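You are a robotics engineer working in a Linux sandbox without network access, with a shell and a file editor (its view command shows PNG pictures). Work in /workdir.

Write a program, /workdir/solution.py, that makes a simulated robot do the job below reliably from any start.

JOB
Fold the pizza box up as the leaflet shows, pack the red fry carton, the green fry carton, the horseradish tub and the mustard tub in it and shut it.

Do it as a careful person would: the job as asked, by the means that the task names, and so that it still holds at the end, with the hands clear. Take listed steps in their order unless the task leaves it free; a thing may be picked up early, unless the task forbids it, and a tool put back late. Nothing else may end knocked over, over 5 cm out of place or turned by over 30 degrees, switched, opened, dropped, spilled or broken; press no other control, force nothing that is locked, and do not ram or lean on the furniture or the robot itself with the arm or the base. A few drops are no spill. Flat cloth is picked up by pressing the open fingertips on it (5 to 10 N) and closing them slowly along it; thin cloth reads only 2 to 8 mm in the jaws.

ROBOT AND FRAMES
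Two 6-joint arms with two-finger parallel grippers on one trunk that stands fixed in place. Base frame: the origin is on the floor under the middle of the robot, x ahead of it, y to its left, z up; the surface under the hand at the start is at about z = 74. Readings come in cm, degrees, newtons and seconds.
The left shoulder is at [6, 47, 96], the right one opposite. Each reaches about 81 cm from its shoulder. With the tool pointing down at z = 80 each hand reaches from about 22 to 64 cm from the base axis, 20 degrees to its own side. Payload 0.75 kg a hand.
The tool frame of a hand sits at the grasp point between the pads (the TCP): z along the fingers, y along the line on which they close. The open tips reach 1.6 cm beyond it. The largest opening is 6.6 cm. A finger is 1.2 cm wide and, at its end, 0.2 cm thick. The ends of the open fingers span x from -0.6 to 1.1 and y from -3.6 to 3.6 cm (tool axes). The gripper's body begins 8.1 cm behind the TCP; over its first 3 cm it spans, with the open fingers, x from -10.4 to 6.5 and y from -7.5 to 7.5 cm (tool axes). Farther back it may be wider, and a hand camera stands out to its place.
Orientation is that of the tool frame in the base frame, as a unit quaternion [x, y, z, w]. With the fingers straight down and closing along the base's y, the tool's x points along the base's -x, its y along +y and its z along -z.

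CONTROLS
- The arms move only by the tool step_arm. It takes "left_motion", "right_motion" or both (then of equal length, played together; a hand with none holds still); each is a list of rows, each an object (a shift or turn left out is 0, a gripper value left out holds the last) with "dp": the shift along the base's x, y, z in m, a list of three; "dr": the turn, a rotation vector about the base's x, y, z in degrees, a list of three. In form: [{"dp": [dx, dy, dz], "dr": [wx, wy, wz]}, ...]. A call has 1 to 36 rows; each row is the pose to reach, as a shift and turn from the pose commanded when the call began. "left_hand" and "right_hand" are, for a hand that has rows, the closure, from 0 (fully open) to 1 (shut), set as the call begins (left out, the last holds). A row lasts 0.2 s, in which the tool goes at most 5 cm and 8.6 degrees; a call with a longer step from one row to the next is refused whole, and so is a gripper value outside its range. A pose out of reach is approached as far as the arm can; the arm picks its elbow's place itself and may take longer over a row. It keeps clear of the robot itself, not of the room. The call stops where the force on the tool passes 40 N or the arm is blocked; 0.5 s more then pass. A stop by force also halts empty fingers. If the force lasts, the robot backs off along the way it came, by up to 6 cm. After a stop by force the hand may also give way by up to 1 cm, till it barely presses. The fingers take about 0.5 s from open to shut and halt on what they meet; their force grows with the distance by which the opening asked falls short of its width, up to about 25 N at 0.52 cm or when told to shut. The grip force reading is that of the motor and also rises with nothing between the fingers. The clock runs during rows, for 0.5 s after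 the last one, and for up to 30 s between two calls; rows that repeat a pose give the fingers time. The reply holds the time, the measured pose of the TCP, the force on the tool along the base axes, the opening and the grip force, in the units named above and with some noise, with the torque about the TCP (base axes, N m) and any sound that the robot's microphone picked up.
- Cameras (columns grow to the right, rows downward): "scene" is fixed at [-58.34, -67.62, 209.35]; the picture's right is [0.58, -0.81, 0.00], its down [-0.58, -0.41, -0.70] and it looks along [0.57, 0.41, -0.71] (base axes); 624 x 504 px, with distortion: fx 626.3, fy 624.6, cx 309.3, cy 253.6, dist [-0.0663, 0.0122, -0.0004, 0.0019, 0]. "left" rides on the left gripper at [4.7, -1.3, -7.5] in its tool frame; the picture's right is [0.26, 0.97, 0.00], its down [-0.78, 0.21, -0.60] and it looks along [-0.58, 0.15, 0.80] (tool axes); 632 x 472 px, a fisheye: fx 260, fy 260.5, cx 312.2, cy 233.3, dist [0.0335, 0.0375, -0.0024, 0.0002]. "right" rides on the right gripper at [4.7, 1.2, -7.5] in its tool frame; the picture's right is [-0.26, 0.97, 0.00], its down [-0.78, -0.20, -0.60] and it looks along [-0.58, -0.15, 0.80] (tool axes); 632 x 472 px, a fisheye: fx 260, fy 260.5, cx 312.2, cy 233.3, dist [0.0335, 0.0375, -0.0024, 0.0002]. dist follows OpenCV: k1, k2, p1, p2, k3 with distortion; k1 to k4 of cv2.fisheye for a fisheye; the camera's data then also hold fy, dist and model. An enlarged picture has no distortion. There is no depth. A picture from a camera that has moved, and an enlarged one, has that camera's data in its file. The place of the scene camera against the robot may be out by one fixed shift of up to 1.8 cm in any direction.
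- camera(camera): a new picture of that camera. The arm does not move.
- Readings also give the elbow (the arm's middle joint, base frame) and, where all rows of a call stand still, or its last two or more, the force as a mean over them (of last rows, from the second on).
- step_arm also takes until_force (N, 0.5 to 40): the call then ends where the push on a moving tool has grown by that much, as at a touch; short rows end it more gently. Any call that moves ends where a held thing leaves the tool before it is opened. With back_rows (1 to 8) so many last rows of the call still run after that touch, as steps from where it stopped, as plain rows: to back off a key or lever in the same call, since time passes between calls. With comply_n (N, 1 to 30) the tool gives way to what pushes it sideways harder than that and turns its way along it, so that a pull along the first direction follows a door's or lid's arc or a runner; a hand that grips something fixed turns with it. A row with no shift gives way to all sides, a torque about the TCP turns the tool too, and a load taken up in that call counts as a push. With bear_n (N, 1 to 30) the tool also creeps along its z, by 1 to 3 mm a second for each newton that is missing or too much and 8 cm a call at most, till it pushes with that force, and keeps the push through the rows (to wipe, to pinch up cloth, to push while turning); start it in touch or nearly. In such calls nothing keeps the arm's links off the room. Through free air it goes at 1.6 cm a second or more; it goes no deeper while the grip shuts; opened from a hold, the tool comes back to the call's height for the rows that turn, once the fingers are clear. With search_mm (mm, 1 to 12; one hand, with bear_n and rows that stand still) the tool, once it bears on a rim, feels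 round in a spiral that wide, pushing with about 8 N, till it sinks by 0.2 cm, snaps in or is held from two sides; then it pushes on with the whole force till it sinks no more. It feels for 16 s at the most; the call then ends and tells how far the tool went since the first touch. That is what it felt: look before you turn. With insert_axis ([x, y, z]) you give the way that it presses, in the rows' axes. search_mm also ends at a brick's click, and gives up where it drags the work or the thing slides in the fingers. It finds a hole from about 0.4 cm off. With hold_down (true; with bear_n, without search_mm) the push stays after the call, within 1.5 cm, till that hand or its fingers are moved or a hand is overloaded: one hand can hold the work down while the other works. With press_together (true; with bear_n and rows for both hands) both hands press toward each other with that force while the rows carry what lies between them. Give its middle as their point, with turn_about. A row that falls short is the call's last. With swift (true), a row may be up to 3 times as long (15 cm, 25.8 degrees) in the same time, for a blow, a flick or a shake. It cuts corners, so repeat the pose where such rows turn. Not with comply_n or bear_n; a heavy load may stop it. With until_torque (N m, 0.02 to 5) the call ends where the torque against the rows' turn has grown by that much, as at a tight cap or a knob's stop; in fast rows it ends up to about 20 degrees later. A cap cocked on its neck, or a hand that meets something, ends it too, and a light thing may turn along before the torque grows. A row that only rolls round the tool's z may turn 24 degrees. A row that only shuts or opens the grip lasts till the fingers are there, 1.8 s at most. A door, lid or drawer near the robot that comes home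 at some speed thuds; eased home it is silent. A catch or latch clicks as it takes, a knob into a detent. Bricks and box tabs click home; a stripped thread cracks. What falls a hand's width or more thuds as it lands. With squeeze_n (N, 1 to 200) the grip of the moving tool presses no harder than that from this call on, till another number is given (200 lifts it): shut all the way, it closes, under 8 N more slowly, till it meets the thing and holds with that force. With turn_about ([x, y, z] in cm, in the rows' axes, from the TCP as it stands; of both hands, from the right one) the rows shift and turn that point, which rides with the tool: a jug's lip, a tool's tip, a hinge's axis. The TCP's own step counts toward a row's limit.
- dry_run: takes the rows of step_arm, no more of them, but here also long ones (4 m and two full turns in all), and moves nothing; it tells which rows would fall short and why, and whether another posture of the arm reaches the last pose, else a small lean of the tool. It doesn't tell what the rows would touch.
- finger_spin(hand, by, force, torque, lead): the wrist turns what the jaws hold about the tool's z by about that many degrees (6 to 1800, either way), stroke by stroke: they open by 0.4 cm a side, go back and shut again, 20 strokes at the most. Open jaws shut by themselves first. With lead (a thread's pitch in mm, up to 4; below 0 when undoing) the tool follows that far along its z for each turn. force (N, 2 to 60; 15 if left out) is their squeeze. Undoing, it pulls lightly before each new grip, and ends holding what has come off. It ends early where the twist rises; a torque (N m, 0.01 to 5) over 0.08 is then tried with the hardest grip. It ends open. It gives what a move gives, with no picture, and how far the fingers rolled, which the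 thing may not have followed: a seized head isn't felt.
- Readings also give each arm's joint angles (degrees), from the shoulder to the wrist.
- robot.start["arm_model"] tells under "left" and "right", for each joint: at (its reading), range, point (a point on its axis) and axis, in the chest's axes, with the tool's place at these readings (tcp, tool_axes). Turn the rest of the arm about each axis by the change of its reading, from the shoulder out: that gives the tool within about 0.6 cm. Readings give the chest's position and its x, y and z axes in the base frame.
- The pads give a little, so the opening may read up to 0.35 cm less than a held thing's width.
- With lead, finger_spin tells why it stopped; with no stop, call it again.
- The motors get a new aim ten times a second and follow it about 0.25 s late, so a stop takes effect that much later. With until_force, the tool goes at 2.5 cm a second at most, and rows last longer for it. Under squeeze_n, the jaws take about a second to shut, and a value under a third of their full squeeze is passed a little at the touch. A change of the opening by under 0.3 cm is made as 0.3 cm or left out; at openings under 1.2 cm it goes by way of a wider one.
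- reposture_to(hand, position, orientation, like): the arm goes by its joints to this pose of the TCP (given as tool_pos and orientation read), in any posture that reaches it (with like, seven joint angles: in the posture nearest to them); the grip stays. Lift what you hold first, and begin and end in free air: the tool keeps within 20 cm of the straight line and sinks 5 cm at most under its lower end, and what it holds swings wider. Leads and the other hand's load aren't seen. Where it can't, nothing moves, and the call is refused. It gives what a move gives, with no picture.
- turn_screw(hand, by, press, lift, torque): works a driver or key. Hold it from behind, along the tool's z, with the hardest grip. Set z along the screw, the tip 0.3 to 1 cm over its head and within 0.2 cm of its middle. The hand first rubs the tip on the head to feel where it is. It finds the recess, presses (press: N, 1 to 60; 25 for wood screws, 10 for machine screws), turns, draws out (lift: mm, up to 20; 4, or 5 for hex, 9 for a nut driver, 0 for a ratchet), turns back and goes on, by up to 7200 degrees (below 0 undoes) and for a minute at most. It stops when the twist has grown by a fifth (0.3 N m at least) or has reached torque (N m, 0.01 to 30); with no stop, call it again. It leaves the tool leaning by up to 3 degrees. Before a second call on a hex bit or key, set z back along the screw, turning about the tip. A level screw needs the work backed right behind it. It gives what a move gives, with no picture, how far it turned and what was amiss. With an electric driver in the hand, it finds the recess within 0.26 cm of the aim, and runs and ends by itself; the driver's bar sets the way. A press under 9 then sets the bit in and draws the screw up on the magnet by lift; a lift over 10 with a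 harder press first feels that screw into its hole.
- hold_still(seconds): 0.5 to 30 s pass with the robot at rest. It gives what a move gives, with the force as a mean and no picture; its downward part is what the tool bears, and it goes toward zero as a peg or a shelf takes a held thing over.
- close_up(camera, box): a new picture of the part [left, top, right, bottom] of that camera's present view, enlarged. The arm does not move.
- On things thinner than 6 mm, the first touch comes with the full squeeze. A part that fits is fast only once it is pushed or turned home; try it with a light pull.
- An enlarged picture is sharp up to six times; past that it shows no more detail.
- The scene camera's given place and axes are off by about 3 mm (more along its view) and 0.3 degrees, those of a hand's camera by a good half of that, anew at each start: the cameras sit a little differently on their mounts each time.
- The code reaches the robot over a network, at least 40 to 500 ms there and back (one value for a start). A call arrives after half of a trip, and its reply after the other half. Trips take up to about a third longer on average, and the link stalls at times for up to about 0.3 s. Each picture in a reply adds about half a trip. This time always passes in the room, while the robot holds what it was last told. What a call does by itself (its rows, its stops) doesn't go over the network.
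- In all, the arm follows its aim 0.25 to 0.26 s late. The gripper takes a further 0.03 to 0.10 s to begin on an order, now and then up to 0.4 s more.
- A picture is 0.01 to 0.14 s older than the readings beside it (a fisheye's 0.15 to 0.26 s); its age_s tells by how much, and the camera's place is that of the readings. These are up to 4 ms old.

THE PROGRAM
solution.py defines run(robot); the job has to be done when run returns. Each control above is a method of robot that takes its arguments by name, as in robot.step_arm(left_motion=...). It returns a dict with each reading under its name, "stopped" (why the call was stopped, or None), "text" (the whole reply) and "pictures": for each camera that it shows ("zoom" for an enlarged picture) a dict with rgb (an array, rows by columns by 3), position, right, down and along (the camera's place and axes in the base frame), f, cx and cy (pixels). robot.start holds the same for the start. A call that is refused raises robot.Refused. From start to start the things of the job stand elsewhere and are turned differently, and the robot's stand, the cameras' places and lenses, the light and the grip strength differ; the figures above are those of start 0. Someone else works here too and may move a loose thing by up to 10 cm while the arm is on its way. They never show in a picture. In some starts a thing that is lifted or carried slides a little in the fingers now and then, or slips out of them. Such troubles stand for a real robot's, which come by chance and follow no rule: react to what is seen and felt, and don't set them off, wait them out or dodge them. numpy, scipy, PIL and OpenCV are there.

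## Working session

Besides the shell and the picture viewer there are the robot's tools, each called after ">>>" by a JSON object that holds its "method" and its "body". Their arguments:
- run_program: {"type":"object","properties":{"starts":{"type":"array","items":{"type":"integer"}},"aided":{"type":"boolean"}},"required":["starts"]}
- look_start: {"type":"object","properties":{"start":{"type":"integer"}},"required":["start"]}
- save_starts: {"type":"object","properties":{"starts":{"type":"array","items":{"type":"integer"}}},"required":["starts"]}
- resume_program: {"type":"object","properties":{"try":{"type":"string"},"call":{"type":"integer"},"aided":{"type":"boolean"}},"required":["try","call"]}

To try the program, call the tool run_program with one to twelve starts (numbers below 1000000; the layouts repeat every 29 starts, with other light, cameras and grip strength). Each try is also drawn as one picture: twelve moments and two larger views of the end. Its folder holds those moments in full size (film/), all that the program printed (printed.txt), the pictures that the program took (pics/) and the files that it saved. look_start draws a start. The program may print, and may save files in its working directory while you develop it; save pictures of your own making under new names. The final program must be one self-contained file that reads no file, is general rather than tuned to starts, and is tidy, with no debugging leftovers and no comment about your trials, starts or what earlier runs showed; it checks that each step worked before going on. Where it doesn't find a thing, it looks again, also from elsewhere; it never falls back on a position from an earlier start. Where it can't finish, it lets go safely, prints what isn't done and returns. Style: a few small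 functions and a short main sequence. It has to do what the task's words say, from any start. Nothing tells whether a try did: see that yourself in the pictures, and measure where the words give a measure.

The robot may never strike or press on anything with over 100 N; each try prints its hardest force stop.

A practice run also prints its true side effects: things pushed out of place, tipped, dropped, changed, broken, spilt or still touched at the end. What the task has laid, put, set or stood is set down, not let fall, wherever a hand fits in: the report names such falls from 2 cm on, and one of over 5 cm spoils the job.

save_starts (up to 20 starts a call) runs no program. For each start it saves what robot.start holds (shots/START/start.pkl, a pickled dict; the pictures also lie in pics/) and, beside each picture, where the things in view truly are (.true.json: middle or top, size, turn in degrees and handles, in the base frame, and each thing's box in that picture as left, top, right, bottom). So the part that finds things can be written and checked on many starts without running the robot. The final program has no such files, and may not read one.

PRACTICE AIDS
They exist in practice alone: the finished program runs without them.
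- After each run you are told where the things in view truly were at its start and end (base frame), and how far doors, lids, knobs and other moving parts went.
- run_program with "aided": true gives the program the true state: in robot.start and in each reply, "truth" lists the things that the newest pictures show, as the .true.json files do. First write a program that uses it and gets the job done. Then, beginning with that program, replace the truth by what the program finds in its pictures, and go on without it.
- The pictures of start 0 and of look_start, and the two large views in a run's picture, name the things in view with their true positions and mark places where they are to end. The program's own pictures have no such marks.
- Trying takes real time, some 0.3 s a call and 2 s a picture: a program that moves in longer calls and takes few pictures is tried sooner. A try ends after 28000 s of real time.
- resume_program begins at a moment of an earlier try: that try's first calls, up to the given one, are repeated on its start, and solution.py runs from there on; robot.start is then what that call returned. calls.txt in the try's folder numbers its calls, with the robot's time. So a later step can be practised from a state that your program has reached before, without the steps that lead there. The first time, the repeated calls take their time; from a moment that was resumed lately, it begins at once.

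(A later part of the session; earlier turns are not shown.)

```bash
cd /workdir/s; cat g_pack.py h_main.py i_run.py
```

```text
# ---------------------------------------------------------------- moving the things

REACH = 57


def reach(arm, T):
    return np.linalg.norm((T[:3, 3] - arm.shoulder)[:2])


def nearer(rig, T):
    return min(rig.arms, key=lambda arm: reach(arm, T))


def handy(rig, name):
    """Whether a thing can be taken from above, being neither too far off nor too near the robot's platform."""
    T = rig.items[name]
    return reach(nearer(rig, T), T) < REACH and T[0, 3] > KINDS[name].nearest


def gripping(T, spin, lean, flip):
    return T @ leaning(0.45 * Z, spin, lean, flip)


def carrying(rig, arm, name, A, B):
    """The lowest way from the grip A to over the grip B that keeps the load and the hand clear of everything."""
    def apart(tree, poses, margin):
        return all(tree.query(carry(T, load))[0].min() > margin for T in poses)

    things, load = around(rig, name), carry(inv(A) @ rig.items[name], np.r_[TOPS[name], TOPS[name] * (1, 1, 0)])
    tree, card = cKDTree(things), cKDTree(rig.box.points())
    for height, part, bulge, share in product(np.arange(3, 24, 2.5), (0.75, 0.5), (0, 5, -5, 9), (0.5, 0.2, 0.8)):
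        up = shifted(A, height * Z)
        middle = nudge(up, gap(A, B) * (part, part, 0, share, share, share) + (bulge, 0, 0, 0, 0, 0))
        stops = [shifted(A, 3 * Z), up, middle, shifted(B, min(height, 10) * Z)]
        way = [nudge(P, gap(P, Q) * k / 7) for P, Q in zip(stops, stops[1:]) for k in range(8)]
        if apart(card, way[:8], 0.5) and apart(tree, way[7:], 1.8):
            readings = [arm.solve(T) for T in way]
            if all(q is not None for q in readings) and all(room(rig, arm, q, things) > 0 for q in readings[7:]):
                return stops
    raise Failed(f'there is no free way for the {name}')


def slipped(rig, arm, name, grasp):
    """How far a thing has slid sideways in the fingers from the given frame in the tool."""
    middle = carry(arm.tool() @ grasp, KINDS[name].height * Z)
    score, place = spot([hand_view(rig, arm)], name, grid(middle[:2], (9, 9), 0.15, middle[2] - TABLE))
    slip, across = np.r_[place[:2] - middle[:2], 0], unit(np.cross(arm.tool()[:3, 1], Z))
    say('slipped', name, round(score, 2), slip, slip @ across)
    return across * (slip @ across) * (score > 0.6 and 0.5 < abs(slip @ across) < 2.5)


def set_down(rig, arm, T):
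    rig.move(arm, [shifted(T, 1.5 * Z), (T, -Z)], speed=1.2, rest=2)
    return arm.tool()[2, 3] < T[2, 3] + 1.8


def deliver(rig, arm, name, way, start, end):
    """Carries what was taken at the grip start to the grip end, or back if it does not go down there; tells whether it arrived."""
    with suppress(Failed, rig.robot.Refused):
        if rig.move(arm, way, speed=2, spin=5, rest=1) and arm.width > 2:
            tell(rig, 'over', arm.width)
            rig.settle(arm, way[-1])
            if np.linalg.norm(end[:3, 3] - rig.box.floor[:3, 3]) < 9:
                observe(rig, eyes=[arm])
            end = shifted(end, -slipped(rig, arm, name, inv(start) @ rig.items[name]))
            rig.settle(arm, shifted(end, (way[-1][2, 3] - end[2, 3]) * Z))
            if set_down(rig, arm, end):
                return arm.width > 2
    if arm.width > 2:
        nearest = np.argmin([np.linalg.norm(gap(T, arm.tool())[:3]) for T in way])
        rig.move(arm, way[nearest::-1], speed=2, spin=5)
        set_down(rig, arm, start)
    return False


def transfer(rig, name, goal):
    """Takes a thing from above and sets it down at the frame goal."""
    kind, arm, things = KINDS[name], nearer(rig, rig.items[name]), around(rig, name)

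    def ends(spin, end, lean, flip):
        return gripping(rig.items[name], spin, lean, flip), gripping(goal, end, lean, flip)

    def poses(*option):
        A, B = ends(*option)
        return [A, shifted(A, 8 * Z), shifted(B, 8 * Z), B]

    def cost(spin, end, lean, flip):
        A, B = ends(spin, end, lean, flip)
        return lean / 15 + abs(gap(A, B)[5]) / 300 + 2 * max(0, 2 - cdist(carry(A, [(0.3, 3.8, 1), (0.3, -3.8, 1)]), things).min())

    park(rig, rig.other(arm))
    option = choose(rig, arm, product(kind.turns, (0, 180), (0, 10, 20, 30), SIGNS), poses, things, cost)
    if not approach(rig, arm, lambda: shifted(ends(*option)[0], 5 * Z), OPEN, lambda: locate(rig, name, arm), 3):
        return
    start, end = ends(*option)
    way = carrying(rig, arm, name, start, end)
    say('transfer', name, option, way[2][:3, 3])
    rig.move(arm, [shifted(start, 2.5 * Z), start], speed=1.2, rest=1)
    rig.move(arm, [start], grip=0, squeeze_n=10, rest=6)
    tell(rig, 'gripped', arm.width)
    if abs(arm.width - kind.width + 0.2) < 0.5 and deliver(rig, arm, name, way, start, end):
        rig.items[name] = goal
    T = arm.tool(arm.goal)
    rig.move(arm, [T, T, T, T, shifted(T, 7 * Z)], grip=kind.width + 0.8, squeeze_n=200, speed=1.5)
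    locate(rig, name, arm)
    tell(rig, 'set down')


def work_area(rig):
    """Points on the table that the blank on its way to be folded and the fingers at its ends will take up."""
    flat, goal = Box((0, 0, 0)).points() - TABLE * Z, standing(*station(rig, 'walls'))
    swept = [carry(nudge(rig.box.floor, gap(rig.box.floor, goal) * share), flat) for share in np.linspace(0, 1, 7)]
    return np.concatenate([*swept, carry(goal, np.r_[filled(both([(3, -25), (3, -20)])), filled(both([(3, 36), (3, 41.5)]))])])[:, :2]


def open_lid(rig):
    """The points on the table that the lid will overhang once the box stands ready for packing."""
    lid = Box(station(rig, 'packing'), {'back': 34, 'flap': 63, ('wing', 1): 95, ('wing', -1): 95}).points()
    return lid[lid[:, 2] > TABLE + 7, :2]


def covered(rig, name):
    """Whether the open lid will be in the way of taking a thing."""
    T, lid = rig.items[name], open_lid(rig)
    return cdist(T[None, :2, 3], lid).min() < 7.8 or cdist(carry(T, TOPS[name])[:, :2], lid).min() < 1.2


def free_spot(rig, name, area, sliding):
    """The best place for a thing on its side of the table, near and easy to take it from, and whether that is clear of the area."""
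    T, lid = rig.items[name], open_lid(rig)
    things, needed = cKDTree(np.r_[clutter(rig, name)[:, :2], rig.barred]), cKDTree(np.r_[area, lid])
    shifts = np.array(list(product(range(-30, 36), range(-50, 51))))
    places = T[:2, 3] + shifts
    distance = np.linalg.norm(places - nearer(rig, T).shoulder[:2], axis=1)
    ease = np.min([cdist(places, lid).min(1) - 8.3, REACH - 0.5 - distance, distance - 21, places[:, 0] - KINDS[name].nearest - 0.8,
                   60 - np.abs(places[:, 1]), things.query(places)[0] - 2.5], 0)
    shifts, ease, found = shifts[ease > 0], ease[ease > 0], []
    for yaw in (0,) if sliding or KINDS[name] is TUB else range(-90, 90, 10):
        turned = pose(T[:3, 3], turn(Z * yaw) @ T[:3, :3])
        apart, clear = (tree.query(carry(turned, TOPS[name])[:, :2] + shifts[:, None])[0].min(1) for tree in (things, needed))
        margins = np.minimum(ease, 2.5) / 2 + np.minimum(np.minimum(apart, clear), 2.75)
        price = np.linalg.norm(shifts, axis=1) / 12 + abs(yaw) / 200 - margins + 10 * (clear < 1.1) + 20 * (apart < 0.75)
        found.append((price.min(), shifted(turned, (*shifts[price.argmin()], 0))))
    price, goal = min(found, key=lambda entry: entry[0])
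    return goal, price < 5


def draw_in(rig, name, area):
    """Slides a thing some way towards a free spot by pressing on its top; at full stretch it comes straight in, by its near part."""
    kind, T, arm = KINDS[name], rig.items[name], nearer(rig, rig.items[name])
    inward, distance = unit((arm.shoulder - T[:3, 3]) * (1, 1, 0)), reach(arm, T)
    step = 4 * inward if distance > 72.5 else gap(T, free_spot(rig, name, area, True)[0])[:3]
    goal = shifted(T, step * min(1, (7 if distance > 69 else 12) / np.linalg.norm(step)))
    middle = kind.height * Z + inward @ T[:3, :3] * np.clip(distance - 73, 0, kind.width / 2 - 1)
    spots = [middle + x * X for x in ((0, 3, -3) if kind is CARTON else (0,))]
    say('room', name, rig.items[name][:2, 3], goal[:2, 3])
    if slide(rig, {arm: spots}, lambda: rig.items[name], goal, 2.5, 3, lambda: locate(rig, name, arm)):
        rig.items[name] = goal
        locate(rig, name, arm)


def make_room(rig, name, area):
    """Carries a thing to a free spot, or for want of one to where the other hand can take it. What is not handy is slid in stages."""
    arm = nearer(rig, rig.items[name])
    if handy(rig, name):
        goal, free = free_spot(rig, name, area, False)
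        if not free and rig.box.angles['back'] < 10:
            goal = standing(max(28, rig.edge + 5), 1.5 * arm.sign, 0, CARD)
        say('room', name, rig.items[name][:2, 3], goal[:2, 3])
        return transfer(rig, name, goal)
    park(rig, rig.other(arm))
    for _ in range(5):
        if not handy(rig, name):
            draw_in(rig, name, area)


def clear_away(rig, name):
    """Sees to it that a thing is not in the way of the folding, nor under the open lid."""
    def clear():
        return cdist(carry(rig.items[name], TOPS[name])[:, :2], area).min() > 0.7 and not covered(rig, name)

    area = work_area(rig)
    for _ in range(2):
        if not clear():
            make_room(rig, name, area)
    return clear()


def shove(rig, name, to):
    """Pushes a carton along the box's floor till its middle is at y = to."""
    start = carry(inv(rig.box.floor), rig.items[name][:3, 3])

    def at(lean, flip, y, height=1.0):
        return rig.box.floor @ leaning(np.array([start[0], y - 3.3, height]), 270, lean, flip)

    arm = rig.front
    park(rig, rig.other(arm))
    option = choose(rig, arm, product((10, 15, 5, 20), SIGNS), lambda *o: [at(*o, start[1] - 1, 7), at(*o, start[1] - 1), at(*o, to)],
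                    around(rig), lambda lean, flip: abs(lean - 10) / 10)
    say('shove', option)
    approach(rig, arm, lambda: at(*option, start[1] - 1, 5), OPEN)
    rig.move(arm, [at(*option, start[1] - 1), at(*option, to)], speed=0.8, rest=2)
    rig.move(arm, [at(*option, to - 0.7), at(*option, to - 0.7, 7)], speed=1.5)
    rig.items[name] = shifted(rig.items[name], along_axes(rig.box.floor, Y * (to - start[1])))
    observe(rig, eyes=[arm])
    locate(rig, name, arm)
    tell(rig, 'shoved')


BERTHS = {  # name: (x, y, yaw) where it is set down in the box, and the y at which it is to end
    'red fry carton': (0, 3.5, 0, 6.3), 'green fry carton': (0, -0.9, 0, 0.9),
    'horseradish tub': (-3.7, -4.9, 90, -4.9), 'mustard tub': (3.7, -4.9, 90, -4.9)}


def pack(rig, name):
    """Sets a thing in the box and pushes it home."""
    x, y, yaw, home = BERTHS[name]

    def off():
        T = inv(rig.box.floor) @ rig.items[name]
        return np.r_[T[:2, 3] - (x, home), T[1, 0] * (KINDS[name] is CARTON)]

    if KINDS[name] is TUB or np.any(np.abs(off()) > (2.2, 4, 0.4)):
        inside = rig.items[name][2, 3] > TABLE
        if not inside and (covered(rig, name) or not handy(rig, name)):
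            rig.station = station(rig, 'lid' if covered(rig, name) else 'packing')
            drag(rig)
            make_room(rig, name, np.r_[rig.box.points(), Box(station(rig, 'packing'), rig.box.angles).points()][:, :2])
        rig.station = station(rig, 'packing')
        drag(rig)
        transfer(rig, name, rig.box.floor @ pose((x, y, CARD), turn(Z * yaw)))
    if KINDS[name] is TUB:
        return np.all(np.abs(off()) < (2.2, 1.2, 1))
    if np.all(np.abs(off()) < (2.2, 4, 0.4)) and (off()[1] < -0.5 or abs(off()[2]) > 0.15):
        shove(rig, name, home)
    return np.all(np.abs(off()) < (2.2, 4, 0.15)) and off()[1] > -0.9


# ---------------------------------------------------------------- the job

def ensure(rig, step, *arguments):
    """Does a step until it is seen or felt to have worked."""
    trouble = 'it did not come right'
    for _ in range(5):
        try:
            done = step(rig, *arguments)
            tell(rig, 'DONE' if done else 'NOT DONE', step.__name__, arguments[-1])
            if done:
                return
        except (Failed, rig.robot.Refused) as error:
            trouble = error
            tell(rig, 'TROUBLE', repr(error)[:150], traced(error))
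            withdraw(rig)
            observe(rig, {name: angle for name, angle in rig.box.angles.items() if abs(angle) > 10}, rig.arms, 0)
    raise Failed(trouble)


def steps(rig):
    """The leaflet's folds in their order, the packing and the shutting."""
    front, back = rig.front, rig.other(rig.front)
    return [*[(clear_away, name) for name in KINDS],
            *[(raise_side, front, ('side', s)) for s in (-front.sign, front.sign)],
            *[(fold_ear, front, ('front ear', s)) for s in (-front.sign, front.sign)],
            (raise_front, front, 'front'), (roll_front, front, 'inner'),
            *[(push_ear, back, ('back ear', s)) for s in (back.sign, -back.sign)],
            (raise_lid, back, 'back'),
            *[(fold_wing, back, ('wing', s)) for s in (back.sign, -back.sign)],
            (fold_flap, back, 'flap'),
            *[(pack, name) for name in KINDS],
            (shut, back, 'lid')]


def label(step):
    name = step[-1] if isinstance(step[-1], str) else ('left ', 'right ')[step[-1][1] > 0] + step[-1][0]
    return f"{step[0].__name__.replace('_', ' ')} ({name})"


def run(robot):
    rig, left = Rig(robot), None
    try:
        survey(rig)
        rig.front, rig.station = nearer(rig, rig.box.floor @ pose(-40 * Y)), station(rig, 'walls')
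        left = steps(rig)
        while left:
            ensure(rig, *left[0])
            left.pop(0)
    except (Failed, robot.Refused, ValueError) as error:
        print(f'Stopped: {error}. Not done:', ', '.join(map(label, left)) if left else 'the whole job')
    withdraw(rig)
```

```bash
cd /workdir/s; cat f_fold.py; cat c_box.py | head -120
```

```text
# ---------------------------------------------------------------- holding and sliding

def release(rig):
    if rig.held:
        lift_off(rig, rig.held[0])
        rig.held = None


def hold(rig, arm, spot, away, press, coming=({},), bearings=range(0, 360, 15)):
    """Presses the box down at a spot, the hand as far towards away (box axes) as can be and clear of the coming folds."""
    def at(bearing, lean, flip, height=0.0):
        return rig.box.floor @ leaning(np.add(spot, height * Z), bearing, lean, flip)

    def cost(bearing, lean, flip):
        return lean / 15 - (carry(inv(rig.box.floor) @ at(bearing, lean, flip), PALM[:, :3]) @ away - PALM[:, 3]).min() / 2

    if rig.held and rig.held[:2] == (arm, spot) and arm.push.any():
        return
    release(rig)
    drag(rig, 1.8)
    things = np.concatenate([clutter(rig)] + [rig.box.bent(angles).points() for angles in coming])
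    option = choose(rig, arm, product(bearings, (15, 25, 35, 45, 55), SIGNS), lambda *o: [at(*o), at(*o, 7)], things, cost, alone=True)
    say('hold', option)
    if room(rig, arm, arm.solve(at(*option, 2.1)), things, OPEN, FINGERS) < 0.5:
        park(rig, rig.other(arm))
    approach(rig, arm, lambda: at(*option, 2.1), OPEN)
    rig.move(arm, [at(*option, 0.5), (at(*option), -Z * press)], speed=1)
    rig.held = arm, spot, away, press, coming, bearings


def steady(rig):
    """A stop of either arm takes the push off the holding hand; this puts it back."""
    if rig.held:
        hold(rig, *rig.held)


def slide(rig, spots, where, goal, width, press, look=None):
    """Slides a thing over the table to the frame goal, each of the given arms pressing on one of its spots."""
    def at(spot, bearing, lean, flip, share=0.0, height=0.0):
        return nudge(where(), gap(where(), goal) * share) @ leaning(spot + height * Z, bearing, lean, flip)

    def way(option):
        pull = at(*option, 1)[:3, 3] - at(*option)[:3, 3]
        pull = 0.4 * press * pull / max(1, np.linalg.norm(pull)) - press * Z
        return [at(*option, 0, 1.3), at(*option, 0, 0.5)] + [(at(*option), -press * Z * k / 3) for k in (1, 2, 3)] + [
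            (at(*option, share), pull) for share in np.linspace(0, 1, count)]

    chosen = {}
    for arm in spots:
        options = product(spots[arm], range(0, 360, 15), (0, 15, 30) if width == OPEN else (20, 30, 38, 45, 50, 54, 58), SIGNS)
        chosen[arm] = choose(rig, arm, options, lambda *o: [at(*o, 0, 3), at(*o), at(*o, 1), at(*o, 1, 3)], around(rig),
                             lambda spot, bearing, lean, flip: lean / 10 + np.linalg.norm(spot - spots[arm][0]) / 8, alone=True)
        say('slide', arm.name, chosen[arm])
        if not approach(rig, arm, lambda: at(*chosen[arm], 0, 2.1), width, look, 1.8):
            return False
    count = 3 + int(max(np.linalg.norm(gap(at(*option), at(*option, 1))[:3]) for option in chosen.values()))
    rig.play({arm: arm.plan(way(option), 9, 20) for arm, option in chosen.items()}, rest=2)
    lift_off(rig, *chosen)
    return True


def station(rig, work):
    """Where the box is to stand for folding its 'walls' or its 'lid', or for 'packing'; it keeps the way round that it lies."""
    way, ahead = -np.sign(rig.box.floor[1, 1]), max(36, rig.edge + 7.5)
    places = {'walls': (max(39.5, ahead + 1.5), 10 * way), 'lid': (max(39.5, ahead), 10 * way),
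              'packing': (ahead, 0.8 + (2.6 - (ahead - 36) / 3) * way)}
    return (*places[work], 90 + 90 * way)


def drag(rig, slack=1.2):
    """Brings the box to its station; while the lid lies flat, a second hand on it turns the box as well."""
    flat, front = max(rig.box.angles['side', s] for s in SIGNS) < 10, rig.front
    spots = {front: [y * Y + 0.4 * Z for y in ((-4, 2, -12, -18) if flat else (0, 4, -3, -5))
                     if cdist(carry(rig.box.floor, [y * Y]), clutter(rig)).min() > 4]}
    if rig.box.angles['back'] < 10:
        spots[rig.other(front)] = [y * Y + 0.4 * Z for y in (27, 30, 22)]
    for slack in (slack, 1.2, 1.5, 1.8, 1.8, 1.8, 1.8):
        goal = standing(*rig.station[:2], rig.station[2] if len(spots) > 1 else rig.box.place[2])
        off = gap(rig.box.floor, goal)
        if not spots[front] or np.linalg.norm(off[:3]) < slack and abs(off[5]) < 3 * slack:
            return
        release(rig)
        park(rig, rig.other(front))
        if slide(rig, spots, lambda: rig.box.floor, goal, OPEN, 8):
            rig.box = Box(rig.box.place + 0.85 * off[[0, 1, 5]], rig.box.angles)
            observe(rig, eyes=list(spots))
            tell(rig, 'dragged')
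    raise Failed('the box does not slide')


# ---------------------------------------------------------------- folding

def prying(H, inset, flip, tilt, level, width=OPEN, height=CARD / 2):
    return astride(H, np.array([-inset, 0, height]), level, -width / 2, flip, tilt)


def pry(rig, arm, name, length, lifted, inset, along, flip, tilt):
    """Lifts a flat panel: one fingertip bears on the card behind its crease, the other takes the edge, and the hand rocks back."""
    for level in (88, 88, 87.3, 88.7) * 2:
        def at(*more):
            return prying(rig.box.crease(name, along), inset, flip, tilt, *more)

        def rocking(rise, width, press):
            return at(level + rise, width), along_axes(rig.box.crease(name), (-3, 0, -press))

        approach(rig, arm, lambda: at(level, OPEN, 1.5), OPEN)
        held = rig.move(arm, [at(level, OPEN, 0.5), (at(level), -19 * Z)], speed=1)
        held = held and rig.move(arm, [rocking(0, length + inset - 0.15, 19)], grip=length - 1.2, squeeze_n=11, rest=6)
        tell(rig, 'taken', arm.width)
        for rises in ((1, 2, 4, 6, 8, 10, 12, 15, 18, 21), range(24, 43, 3)):
            press = 18 if rises[0] == 1 or np.linalg.norm(arm.force) < 27 else 11
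            held = held and rig.move(arm, [rocking(rise, arm.width, press) for rise in rises]) and arm.width > length - 1.0
        if held:
            rig.move(arm, [rocking(rise, arm.width, 7) for rise in (38, 33, 28)])
            rig.move(arm, [at(level + 24, OPEN, 0.6), at(level, OPEN, 0.7), at(level, OPEN, 3)], grip=OPEN, squeeze_n=200)
        else:
            rig.move(arm, [shifted(arm.tool(), 3 * Z)], grip=OPEN, squeeze_n=200)
        observe(rig, lifted if held else {}, [arm], 0)
        steady(rig)
        tell(rig, 'pried', held)
        if held:
            return
    raise Failed('a panel would not come off the table')


def raise_side(rig, arm, name):
    """Pries a side wall off the table and pushes it so far over that it springs back to upright."""
    inset, s = 6 - WALL, name[1]
    hold(rig, rig.other(arm), (-2.2 * s, 5.5, 0.4), Y, 15, [{('side', 1): 90, ('side', -1): 90}])

    def at(along, flip, tilt, tip):
        return astride(rig.box.crease(name, along), tip, np.interp(tip[2], (0, 3), (88.5, 90)), OPEN / 2, flip, tilt)

    def poses(along, flip, tilt):
        lifting = [prying(rig.box.crease(name, along), inset, flip, tilt, level) for level in (130, 88.5)]
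        return lifting + [at(along, flip, tilt, arc(WALL, angle)) for angle in (90, 150)]

    def pushing(angle):
        tip = arc(WALL, angle) - (0.06, 0, 1.3 - angle / 200) if angle < 90 else arc(WALL - 0.8, angle) + arc(CARD / 2, angle - 90)
        across = np.interp(angle, (20, 90, 130), (2, 4, 6))
        inward = 1 + across * np.tan(np.radians(60 - angle)) if angle < 60 else 0
        return at(*option, tip), along_axes(rig.box.crease(name), arc(across, angle + 90) - arc(inward, angle))

    option = choose(rig, arm, product((-3 * s, -5 * s, -7 * s), SIGNS, range(-25, 26, 5)), poses, around(rig),
                    lambda along, flip, tilt: abs(tilt) / 5 + abs(along) / 2)
    say('panel', name, option)
    if rig.box.angles[name] < 12:
        pry(rig, arm, name, WALL, {name: 22}, inset, *option)
    travel(rig, arm, at(*option, np.array([WALL + 0.4, 0, 2.8])), OPEN)
    rig.settle(arm, at(*option, np.array([WALL + 0.4, 0, 2.8])))
    rig.move(arm, [at(*option, np.array([WALL + 0.3, 0, 0.4]))], speed=1)
    if rig.move(arm, [pushing(angle) for angle in np.linspace(19, 150, 20)], speed=1, rest=1):
        rig.insist(arm, -Z)
        tell(rig, 'top', arm.force.round(), arm.push)
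        rig.wait(15)
    leaving = [*(arc(WALL - 0.7, angle) for angle in np.linspace(130, 75, 5)), np.array([1.5, 0, 7])]
    rig.move(arm, [at(*option, tip) for tip in leaving], speed=1.5)
    ears = [(ear, s) for ear in ('front ear', 'back ear')]
    rig.box = rig.box.bent(dict.fromkeys(ears, -25))
    if observe(rig, {name: 88}, [arm]).angles[name] < 65:
        rig.box = rig.box.bent(dict.fromkeys(ears, 0))
        return False
    observe(rig, {name: 90, **dict.fromkeys(ears, -25)}, [arm], 0)
    return True


def fold_ear(rig, arm, name):
    """Takes a front ear from above and turns it so far that it springs back square to its wall."""
    hold(rig, rig.other(arm), (0, 5.5, 0.4), Y, 15)
    side = PANELS[name][0]
    end = np.sign(rig.box.bent({side: 90}).crease(name)[2, 1])

    def at(flip, angle, box=None):
        H = (box or rig.box.bent({side: 90})).crease(name, 3.2 * end)
        return slanting(H, arc(3.4, angle), angle, 0, end, flip)

    def over():
        return pose(at(flip, rig.box.angles[name], rig.box)[:3, 3], at(flip, 20)[:3, :3])

    flip, = choose(rig, arm, product(SIGNS), lambda flip: [at(flip, a) for a in (20, 60, 100, 157)], around(rig))
    approach(rig, arm, lambda: shifted(over(), 3 * Z), 4.5)
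    rig.move(arm, [over(), at(flip, 20)], speed=1.5)
    rig.move(arm, [at(flip, 20)], grip=0, squeeze_n=10, rest=5)
    rig.move(arm, [at(flip, a) for a in np.linspace(20, 157, 24)[1:]], spin=6.5, rest=6)
    rig.wait(5)
    pinched = arm.width > 0.1
    tell(rig, 'ear top', arm.width)
    rig.move(arm, [at(flip, a) for a in np.linspace(157, 90, 12)[1:]], spin=6.5)
    rig.move(arm, [shifted(at(flip, 90), up * Z) for up in (0, 0, 0, 4)], grip=2.5, squeeze_n=200)
    return observe(rig, {name: 89 if pinched else 20}, [arm], 0 if pinched else ANY).angles[name] > 65


def rolled(front, fold, radius=3.5):
    """A point on the inner wall's outer face and the way to push it, in the front crease's frame; fold is its angle to the wall."""
    box = Box((0, 0, 0), {'front': front, 'top': min(fold, 90), 'inner': max(0, fold - 90)})
    tip = arc(radius, box.angles['inner']) + arc(CARD / 2, box.angles['inner'] - 90)
    return carry(inv(box.crease('front')) @ box.crease('inner'), tip), arc(1, front + fold + 90)


def raise_front(rig, arm, name):
    """Pries the front's end off the table, gets under it and pushes the wall up and its top over."""
    hold(rig, rig.other(arm), (0, 5.5, 0.4), Y, 15)
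    way = [(np.array([11.9, 0, 3]), 0 * Z, 85), (np.array([11.8, 0, 0.1]), 0 * Z, 65), (np.array([9.9, 0, 0.1]), 0 * Z, 58)]
    way += [(*rolled(front, 22, np.interp(front, (20, 70), (3.5, 2))), max(58, front)) for front in np.linspace(20, 90, 8)]
    way += [(*rolled(90, fold, 2), 90) for fold in np.linspace(22, 95, 6)[1:]]

    def poses(flip, tilt):
        return [astride(rig.box.crease(name), tip, elevation, OPEN / 2, flip, tilt) for tip, _, elevation in way]

    option = least_tilt(rig, arm, 20, lambda *o: poses(*o)[::2], around(rig))
    say('sweep', option)
    if rig.box.frames['inner'][2, 2] > np.cos(np.radians(12)):
        pry(rig, arm, 'top', 5.89, {'inner': 14}, 0.2, 0, *option)
    first, *path = poses(*option)
    travel(rig, arm, first, OPEN)
    rig.settle(arm, first)
    pushes = [along_axes(rig.box.crease(name), (2 if k < 10 else 8) * push) for k, (_, push, _) in enumerate(way[1:])]
    rig.move(arm, list(zip(path, pushes)), speed=1.2, rest=6)
    tell(rig, 'sweep', arm.force.round())
    rig.move(arm, path[:9:-1] + [shifted(path[10], 3 * Z)], speed=1.5)
    return observe(rig, {name: 47, 'top': 39, 'inner': 16}, [arm]).angles[name] > 30


def straddling(rig, flip, tip, width, push=0, elevation=90):
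    """A hand across the front wall, placed by the tip of its inner finger, and its downward push."""
    return astride(rig.box.crease('front'), np.array(tip, float), elevation, -width / 2, flip), -push * Z


def fold_inner(rig, arm, at):
    """Stands the front wall up and folds its inner wall down between the fingers."""
    def raising():
        front = rig.box.angles['front']
        if rig.box.angles['top'] + rig.box.angles['inner'] > 88 and front > 30:
            return [at(tip + arc(OPEN, 145), OPEN, 0, 55) for tip in (arc(10, 43), arc(3.8, 30), arc(3.8, 60), arc(3.8, 88))]
        tips = {angle: rolled(angle, max(angle, 45))[0] for angle in range(18, 91, 8) if angle > min(front - 3, 45)}
        return [at(tips[min(tips)] + 3 * X, OPEN)] + [at(tip, OPEN, 3 * (angle > 70), 105 - 0.3 * angle) for angle, tip in tips.items()]

    approach(rig, arm, lambda: raising()[0][0], OPEN)
    if (rig.move(arm, raising()[1:], speed=1.5) and rig.move(arm, [at(rolled(90, 100)[0], 4.6, 3, 78)], grip=4.6, speed=0.5)
            and rig.move(arm, [at((-3.9, 0, 3), 4.4, 5)], speed=0.7)):
        rig.move(arm, [at((-1.6, 0, 0.6), 2, 8), at((-0.8, 0, 0.8), 1, 3)], speed=0.6, grip=0, squeeze_n=14, rest=2)
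    tell(rig, 'closed', arm.width, arm.force.round())


def lock_inner(rig, arm, at):
    """Squeezes the double wall and draws it down; tells whether its tabs were heard to click."""
    rig.clicks = 0
    for squeeze in (9, 13, 17):
        if not 0.5 < arm.width < 3.5:
            break
        for push in (0, -5, 5, -5, 0):
            rig.move(arm, [at((-arm.width, 0, 1), arm.width + 0.15, push)], grip=0, squeeze_n=200, rest=2)
            tell(rig, 'squeezed', arm.width, arm.force.round())
            if arm.width < 0.95:
                break
        for push in range(16, 45, 7):
            if not rig.clicks and arm.width > 0.5 and arm.force[2] < 28 and arm.tool()[2, 3] > TABLE + 2:
                rig.move(arm, [at((-0.85, 0, 0.5), 1, push)], grip=0, squeeze_n=squeeze, rest=1)
                tell(rig, 'pushed', push, arm.width, arm.force.round())
        rig.move(arm, [at((-0.85, 0, 0.5), 1)])
        if rig.clicks:
            break
        rig.move(arm, [at((-1.2, 0, 1.2), 1.7)], grip=1.7, squeeze_n=200, rest=1)
    return rig.clicks > 0


def roll_front(rig, arm, name):
    """Rolls the front wall over the ears and locks it in the floor."""
    if rig.box.angles['front'] < 15 and not raise_front(rig, arm, 'front'):
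        return False
    hold(rig, rig.other(arm), (0, 5.5, 0.4), Y, 15)
    tips = (5, 0, 8), (-4, 0, 6), (-4, 0, 1)
    flip, = choose(rig, arm, product(SIGNS), lambda flip: [straddling(rig, flip, tip, OPEN)[0] for tip in tips], clutter(rig))
    at = partial(straddling, rig, flip)
    fold_inner(rig, arm, at)
    locked = lock_inner(rig, arm, at)
    T = at((-0.85, 0, 0.8), 1)[0] if locked else arm.tool()
    rig.move(arm, [T, T, T, shifted(T, 7 * Z)], grip=4 if locked else OPEN, squeeze_n=200)
    if locked:
        rig.box = rig.box.bent({'front': 89.5, 'top': 81.5, name: 98, **dict.fromkeys(product(('side', 'front ear'), SIGNS), 90)})
    observe(rig, {} if locked else {'front': 54, 'top': 50, name: 50}, [arm])
< truncated lines 282-352 >
... speed=1.5)
    rig.move(arm, [at(*option, start)], grip=0, squeeze_n=200, rest=2)
    tell(rig, 'pinched', arm.width)
    rig.move(arm, [at(*option, a) for a in np.linspace(start, top, 20)[1:]], spin=7, rest=15)
    tell(rig, 'rolled', arm.width, arm.force.round())
    pinched = arm.width > 0.1
    rig.move(arm, [at(*option, a) for a in np.linspace(top, 75, 8)[1:]], spin=7)
    rig.move(arm, [at(*option, 75, out) for out in (0, 0, 0, 4.5)], grip=2.5)
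    return pinched


def crimp(rig, arm, name):
    """Bites a bent wing flat against the lid, so that it stays square when it is let go; tells whether both were in the jaws."""
    def at(flip, tilt, angle, width, inset, lift=2.0, out=0.0):
        return slanting(rig.box.crease(name, 6 * name[1]), np.array([-inset, 0, lift]), angle, -tilt, name[1], flip, width / 2, out)

    def poses(*option):
        stops = (135, 5.4, 1.3, -1.7, 6), (135, 5.4, 1.3, -1.7), (135, 5.4, 1.4, -0.5), (157, 3.7, 3.3, -0.5)
        return [at(*option, *stop) for stop in stops]

    option = choose(rig, arm, product(SIGNS, (25, 15, 5, 0)), poses, np.r_[clutter(rig), carry(rig.box.frames['flap'], SHEETS['flap'])],
                    lambda flip, tilt: max(0, tilt - (5 if flip == name[1] else 15)) / 5 + 2 * rig.tried.count((name, (flip, tilt))))
    rig.tried.append((name, option))
    say('crimp', name, option)
    approach(rig, arm, lambda: at(*option, 135, 5.4, 1.3, -1.7, 6), 5.4)
    rig.move(arm, [at(*option, 135, 5.4, 1.3, -1.7), at(*option, 135, 5.4, 1.4)], speed=1.5)
    for angle, width, inset in ((145, 4.6, 2.3), (155, 3.8, 3.4)):
        rig.move(arm, [at(*option, angle, width, inset)], grip=width, speed=0.6, rest=1)
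        tell(rig, 'biting')
    rig.move(arm, [at(*option, 167, 1, 3.4)], grip=0, speed=0.4, rest=15)
    tell(rig, 'shut', arm.width, arm.force.round())
    bitten = 0.35 < arm.width < 1.3
    rig.move(arm, [at(*option, 155, OPEN, 2.3, -0.8, out) for out in (0, 0, 6)], grip=OPEN, speed=1.5)
    return bitten


def fold_wing(rig, arm, name):
    hold(rig, rig.other(arm), (0, 5, 0.4), -0.3 * Y, 20)
    if rig.box.angles[name] < 55:
        felt = bend(rig, arm, name, (4.6 * name[1],), name[1], (20, 10, 30, 0), 128)
        observe(rig, {name: 70 if felt else 30, 'flap': 0}, [arm], 0 if felt else ANY)
        steady(rig)
        tell(rig, 'bent')
    if rig.box.angles[name] < 55:
        return False
    felt = crimp(rig, arm, name)
    return observe(rig, {name: 98 if felt else 70}, [arm], 28).angles[name] > 85


def fold_flap(rig, arm, name):
    """The flap is left springy: pressing on the front wall, it is what keeps the box shut."""
    hold(rig, rig.other(arm), (0, -1, 0.4), -Y, 15)
    felt = bend(rig, arm, name, (0, -2 * arm.sign, -4 * arm.sign), -arm.sign, (70, 80, 75, 65, 60, 90), 116)
    return observe(rig, {name: 64 if felt else 20}, [arm], 0 if felt else ANY).angles[name] > 50


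def lid_way(back, lid):
    """Fingertip, elevation, its offset and the grip for the stops that take the lid from the given angles down onto the box.
    A fresh lid crease is stiff and carries the back wall up with it; once it has been bent, the wall is raised by itself."""
    def on_lid(back, lid, radius, off=0.3, width=OPEN, elevation=25):
        tip = arc(5.31, back) + arc(radius, back + lid) + arc(off, back + lid - 90)
        return tip, max(elevation, np.degrees(np.arcsin(np.clip(-tip[0] / OPEN, 0, 1)))), -width / 2, width

    if lid < 15:
        way = [on_lid(back, lid, 20, 4.2, 0, 33), on_lid(back, lid, 16.5, 2.5, 0, 30)]
        way += [on_lid(angle, lid, radius, 0.8, 0) for angle, radius in np.linspace((back, 16.5), (70, 13), 5)]
        way += [on_lid(70, 0, 8, 0.8, 0), on_lid(76, 0, 10), on_lid(76, 0, 5.9)] + [on_lid(90, angle, 5.9) for angle in (0, 12, 25, 35)]
    else:
        way = [(np.array([x, 0, z]), 45, 0, 0) for x, z in ((13, 3), (9, 0.6), (4.3, 0.6))]
        way += [(arc(4.4, angle) + arc(0.4, angle - 90), 45, 0, 0) for angle in range(30, 91, 20)]
        way += [(arc(4.4, 89), 37, width / 2, width) for width in (1.5, 3.2, 4.9)]
    return way + [on_lid(90, angle, 5.9) for angle in (45, 58, 72, 83, 89, 94)]


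def lower_lid(rig, arm):
    """Pushes the lid over with one finger while the other comes to back the box; gives the poses that go on to shut it."""
    way = lid_way(rig.box.angles['back'], rig.box.angles['lid'])

    def poses(flip, tilt):
        return [astride(rig.box.crease('back'), *stop[:3], flip, tilt) for stop in way]

    option = least_tilt(rig, arm, 40, poses, clutter(rig))
    say('shut', option)
    approach(rig, arm, lambda: poses(*option)[0], 0)
    path = poses(*option)
    for T, stop in zip(path[1:-4], way[1:]):
        if not rig.move(arm, [T], speed=1.2, grip=stop[3], rest=1):
            raise Failed('the lid does not come over')
        tell(rig, 'lid', arm.force.round(), rig.other(arm).force.round())
    return path[-4:]


def ease_lid(rig, arm, low):
    """Lowers the lid till its flap is seen to hang just over the front wall; gives how far the hand had to go beyond its pose."""
    rig.box, beyond = rig.box.bent({'back': 90}), 0 * Z
    for _ in range(3):
        rig.move(arm, [shifted(low, beyond)], speed=0.5, rest=1)
        angles = observe(rig, {'lid': 67}, [rig.other(arm)], 0).angles
        short = 158 - angles['back'] - angles['lid']
        tell(rig, 'let go', round(short, 1))
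        beyond = beyond - np.clip(short, -6, 9) / 10 * Z
        if short < 3:
            break
    if short > 9:
        raise Failed('the lid does not come down')
    return beyond


def tucking(rig, arm):
    """The poses in which shut fingers meet the hanging flap, guide it in behind the front wall and leave."""
    box, hinge = rig.box, np.array([-19.3, 0, 5.31])
    fold, touch = carry(inv(box.crease('front')) @ box.crease('flap'), [0 * X, arc(3.7, box.angles['flap'])])
    slope = np.degrees(np.arctan2(*(fold - hinge)[::-2])) - 10
    stops = [touch + (2, 0, 0.7), touch + (0.5, 0, 0.2)]
    stops += [hinge + arc(*polar) for polar in ((17, slope), (17, 4), (17.1, 1.2), (17.9, 2.2), (20, 4), (25, 9))]

    def poses(flip, tilt):
        return [astride(box.crease('front'), tip, 25, 0, flip, tilt) for tip in stops]

    return poses(*least_tilt(rig, arm, 40, poses, clutter(rig)))


def tuck_flap(rig, arm, lower, deeper):
    """Guides the flap in with the other hand while the given one brings the lid down."""
    helper = rig.other(arm)
    first, *tuck = tucking(rig, helper)
    travel(rig, helper, first, 0)
    rig.settle(helper, first)
    rig.move(helper, tuck[:2], speed=0.5, rest=2)
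    tell(rig, 'tucking', helper.force.round())
    rig.play({helper: helper.plan(tuck[2:4], 0.5), arm: arm.plan([lower], 0.15)}, rest=2)
    tell(rig, 'tucking', helper.force.round())
    rig.play({helper: helper.plan(tuck[4:5], 0.2), arm: arm.plan([(deeper, -3 * Z)], 0.2)}, rest=2)
    tell(rig, 'tucking', helper.force.round())
    rig.move(helper, tuck[5:], speed=1)


def tubs_show(rig, arm):
    """Whether the packed tubs are still to be seen from above."""
    tubs = [name for name, kind in KINDS.items() if kind is TUB]
    x, y = np.mean([rig.items[name][:2, 3] for name in tubs], 0)
    with suppress(Failed):
        park(rig, arm, x - 4, -arm.sign * y)
    views = [hand_view(rig, arm)]
    scores = [spot(views, name, grid((x, y), (12, 12), 0.25, TUB.height))[0] for name in tubs]
    say('tubs', scores)
    return min(scores) > TUB.score


def find_lid(rig):
    """Reads the angles of a lid that is not shut: it has sprung back half way, or it has not been bent at all."""
    def fitness(guess):
        rig.box = was.bent(guess)
        match(rig, views, guess)
        return support(rig.box, views)

    was, guesses = rig.box, [{'back': 52, 'lid': 54, 'flap': 45}, {'back': 30, 'lid': 0, 'flap': 60}]
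    views = [close_view(rig, np.concatenate([was.bent(guess).points() for guess in guesses]), 5)]
    views += [hand_view(rig, arm) for arm in rig.arms]
    likeliest, rig.box = max(guesses, key=fitness), was
    track(rig, views, likeliest, ANY)


def shut(rig, arm, name):
    """Lowers the lid, tucks its flap in, presses it home and sees whether it stays down with the hands off."""
    helper = rig.other(arm)
    park(rig, arm)
    hold(rig, helper, (0, -9.55, 5.6), 0 * Y, 10, [{'back': 90, name: angle} for angle in (35, 45, 55, 65)], [270])
    low, lower, deeper, home = lower_lid(rig, arm)
    rig.held = None
    rig.move(helper, [shifted(helper.tool(), along_axes(rig.box.floor, shift)) for shift in ((0, 0, 0.6), (0, -6, 2))])
    beyond = ease_lid(rig, arm, low)
    lower, deeper, home = shifted(lower, beyond), shifted(deeper, beyond), shifted(home, beyond / 2)
    tuck_flap(rig, arm, lower, deeper)
    rig.move(arm, [(home, -8 * Z)], speed=0.4, rest=8)
    tell(rig, 'tucking', helper.force.round())
    rig.move(arm, [lower, lower, lower, (home, -8 * Z)], speed=0.4, rest=20)
    tell(rig, 'tucking', helper.force.round())
    rig.move(arm, [shifted(home, along_axes(rig.box.floor, shift)) for shift in ((0, 0.3, 0.5), (0, 8, 16))])
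    park(rig, arm)
    park(rig, helper)
    rig.box = rig.box.bent({'flap': 86})
    angles = observe(rig, {'back': 88, name: 93}, rig.arms).angles
    if angles['back'] + angles[name] > 173 and not tubs_show(rig, helper):
        return True
    find_lid(rig)
    return False


# ---------------------------------------------------------------- the box
# Its frame: the middle of the floor, y towards the lid, the front at -y; a side s is +1 or -1 along x.

def both(half):
    return half + [(-x, y) for x, y in half[::-1]]


CARD, WALL = 0.28, 5.32
PANELS = {  # name: (parent, a point of the crease, the way from the crease into the panel, outline lying flat)
    'floor': (None, None, None, both([(9.15, -9.65), (9.15, 9.65)])),
    'front': ('floor', (0, -9.65), -Y, both([(9.25, -9.65), (9.25, -14.96)])),
    'top': ('front', (0, -14.96), -Y, both([(9.1, -14.96), (8.92, -15.64)])),
    'inner': ('top', (0, -15.64), -Y, both([(8.9, -15.64), (8.6, -20.85)])),
    'back': ('floor', (0, 9.65), Y, both([(9.15, 9.65), (9.15, 14.96)])),
    'lid': ('back', (0, 14.96), Y, both([(8.8, 14.96), (8.8, 33.26)])),
    'flap': ('lid', (0, 33.26), Y, both([(8.24, 33.26), (7.06, 37.77)]))}
for _s in (1, -1):
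    PANELS['side', _s] = ('floor', (9.15 * _s, 0), X * _s, [(x * _s, y) for x, y in [
        (9.15, -9.4), (14.47, -9.4), (14.47, 9.4), (9.15, 9.4)]])
    PANELS['wing', _s] = ('lid', (8.7 * _s, 24), X * _s, [(x * _s, y) for x, y in [
        (8.7, 15.35), (10.05, 16.1), (11.25, 17.15), (12.27, 18.65), (13.22, 20.55), (13.22, 30.88), (8.7, 32.66)]])
    for _name, _e in (('front ear', -1), ('back ear', 1)):
        PANELS[_name, _s] = (('side', _s), (9.15 * _s, 9.32 * _e), Y * _e, [(x * _s, y * _e) for x, y in [
            (9.5, 9.32), (14.28, 9.32), (14.28, 13.3), (13.3, 15.35), (9.5, 15.35)]])


def filled(outline, height=0.0, step=1.0):
    """Points that cover a flat outline."""
    outline = np.array(outline, np.float32)
    grid = product(*[np.linspace(lo, hi, int((hi - lo) / step) + 2) for lo, hi in zip(outline.min(0), outline.max(0))])
    return np.array([(x, y, height) for x, y in grid if cv2.pointPolygonTest(outline, (float(x), float(y)), True) > -0.3])


def sides(outline):
    """The corners of a convex outline, the way to the next corner and the outward direction between them."""
    corners = np.c_[outline, [CARD / 2] * len(outline)]
    ways = np.roll(corners, -1, 0) - corners
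    outward = np.cross(ways, Z) / np.linalg.norm(ways, axis=1)[:, None]
    return corners, ways, outward * np.sign(outward[0] @ (corners[0] - corners.mean(0)))


def flat_crease(name):
    _, point, out, _ = PANELS[name]
    return pose((*point, CARD / 2), np.array([out, np.cross(Z, out), Z]).T)


def standing(x, y, yaw, height=0.0):
    return pose((x, y, TABLE + height), turn(Z * yaw))


SHEETS = {name: filled(panel[3], CARD / 2) for name, panel in PANELS.items()}
SIDES = [sides(panel[3]) for panel in PANELS.values()]
RIM_PANEL, RIM_POINT, RIM_OUT = map(np.array, zip(*[
    (k, corner + share * way, out) for k, panel in enumerate(SIDES) for corner, way, out in zip(*panel)
    for share in np.linspace(0, 1, int(np.linalg.norm(way) / 0.7) + 1, endpoint=False)[1:]]))
CREASES = {name: flat_crease(name) for name in PANELS if name != 'floor'}


class Box:
    """Where the box stands and how far each crease is folded; frames carry the panels there from the flat blank."""

    def __init__(self, place, angles=()):
        self.place = np.array(place, float)
        self.angles = {**dict.fromkeys(CREASES, 0.0), **dict(angles)}
        self.floor = standing(*self.place)
        self.frames = {'floor': self.floor}
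        for name, C in CREASES.items():
            parent, angle = self.frames[PANELS[name][0]], self.angles[name]
            self.frames[name] = parent @ C @ pose(axes=turn(-Y * angle)) @ inv(C) if angle else parent

    def bent(self, angles):
        return Box(self.place, {**self.angles, **angles})

    def crease(self, name, along=0.0):
        return self.frames[PANELS[name][0]] @ CREASES[name] @ pose(Y * along)

    def points(self):
        return np.concatenate([carry(self.frames[name], sheet) for name, sheet in SHEETS.items()])

    def rim(self):
        """Points along the edges of all panels, with the outward direction and the panel's normal at each."""
        frames = np.array(list(self.frames.values()))[RIM_PANEL, :3]
        turned = [np.einsum('nij,nj->ni', frames[..., :3], vectors) for vectors in (RIM_POINT, RIM_OUT)]
        return turned[0] + frames[..., 3], turned[1], frames[..., 2]

    def depth(self, origin, points):
        """Where the rays from origin through the points first meet the card, as shares of the way to them."""
        nearest = np.full(len(points), np.inf)
        for T, (corners, _, outward) in zip(self.frames.values(), SIDES):
            start, ways = carry(inv(T), origin), (points - origin) @ T[:3, :3]
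            share = (CARD / 2 - start[2]) / (ways[:, 2] + 1e-12)
            inside = ((start + share[:, None] * ways) @ outward.T < (corners * outward).sum(1) + 0.12).all(1) & (share > 0)
            nearest[inside] = np.minimum(nearest, share)[inside]
        return nearest


# ---------------------------------------------------------------- the things to pack
# Their frame: the middle of the underside, x along the length.

Kind = namedtuple('Kind', 'outline width height turns score nearest')
CARTON = Kind(both([(5.9, -2.7), (5.9, 2.7)]), 5.4, 2.4, (0, 180), 0.48, 25.5)
FRIES = np.array(both([(5.3, -2.35), (5.3, 2.35)]))
TUB = Kind([tuple(arc(2.55, angle)[::2]) for angle in range(0, 360, 20)], 5.1, 2.7, range(0, 360, 30), 0.55, 22.5)
KINDS = {'red fry carton': CARTON, 'green fry carton': CARTON, 'horseradish tub': TUB, 'mustard tub': TUB}
TOPS = {name: filled(kind.outline, kind.height) for name, kind in KINDS.items()}
```

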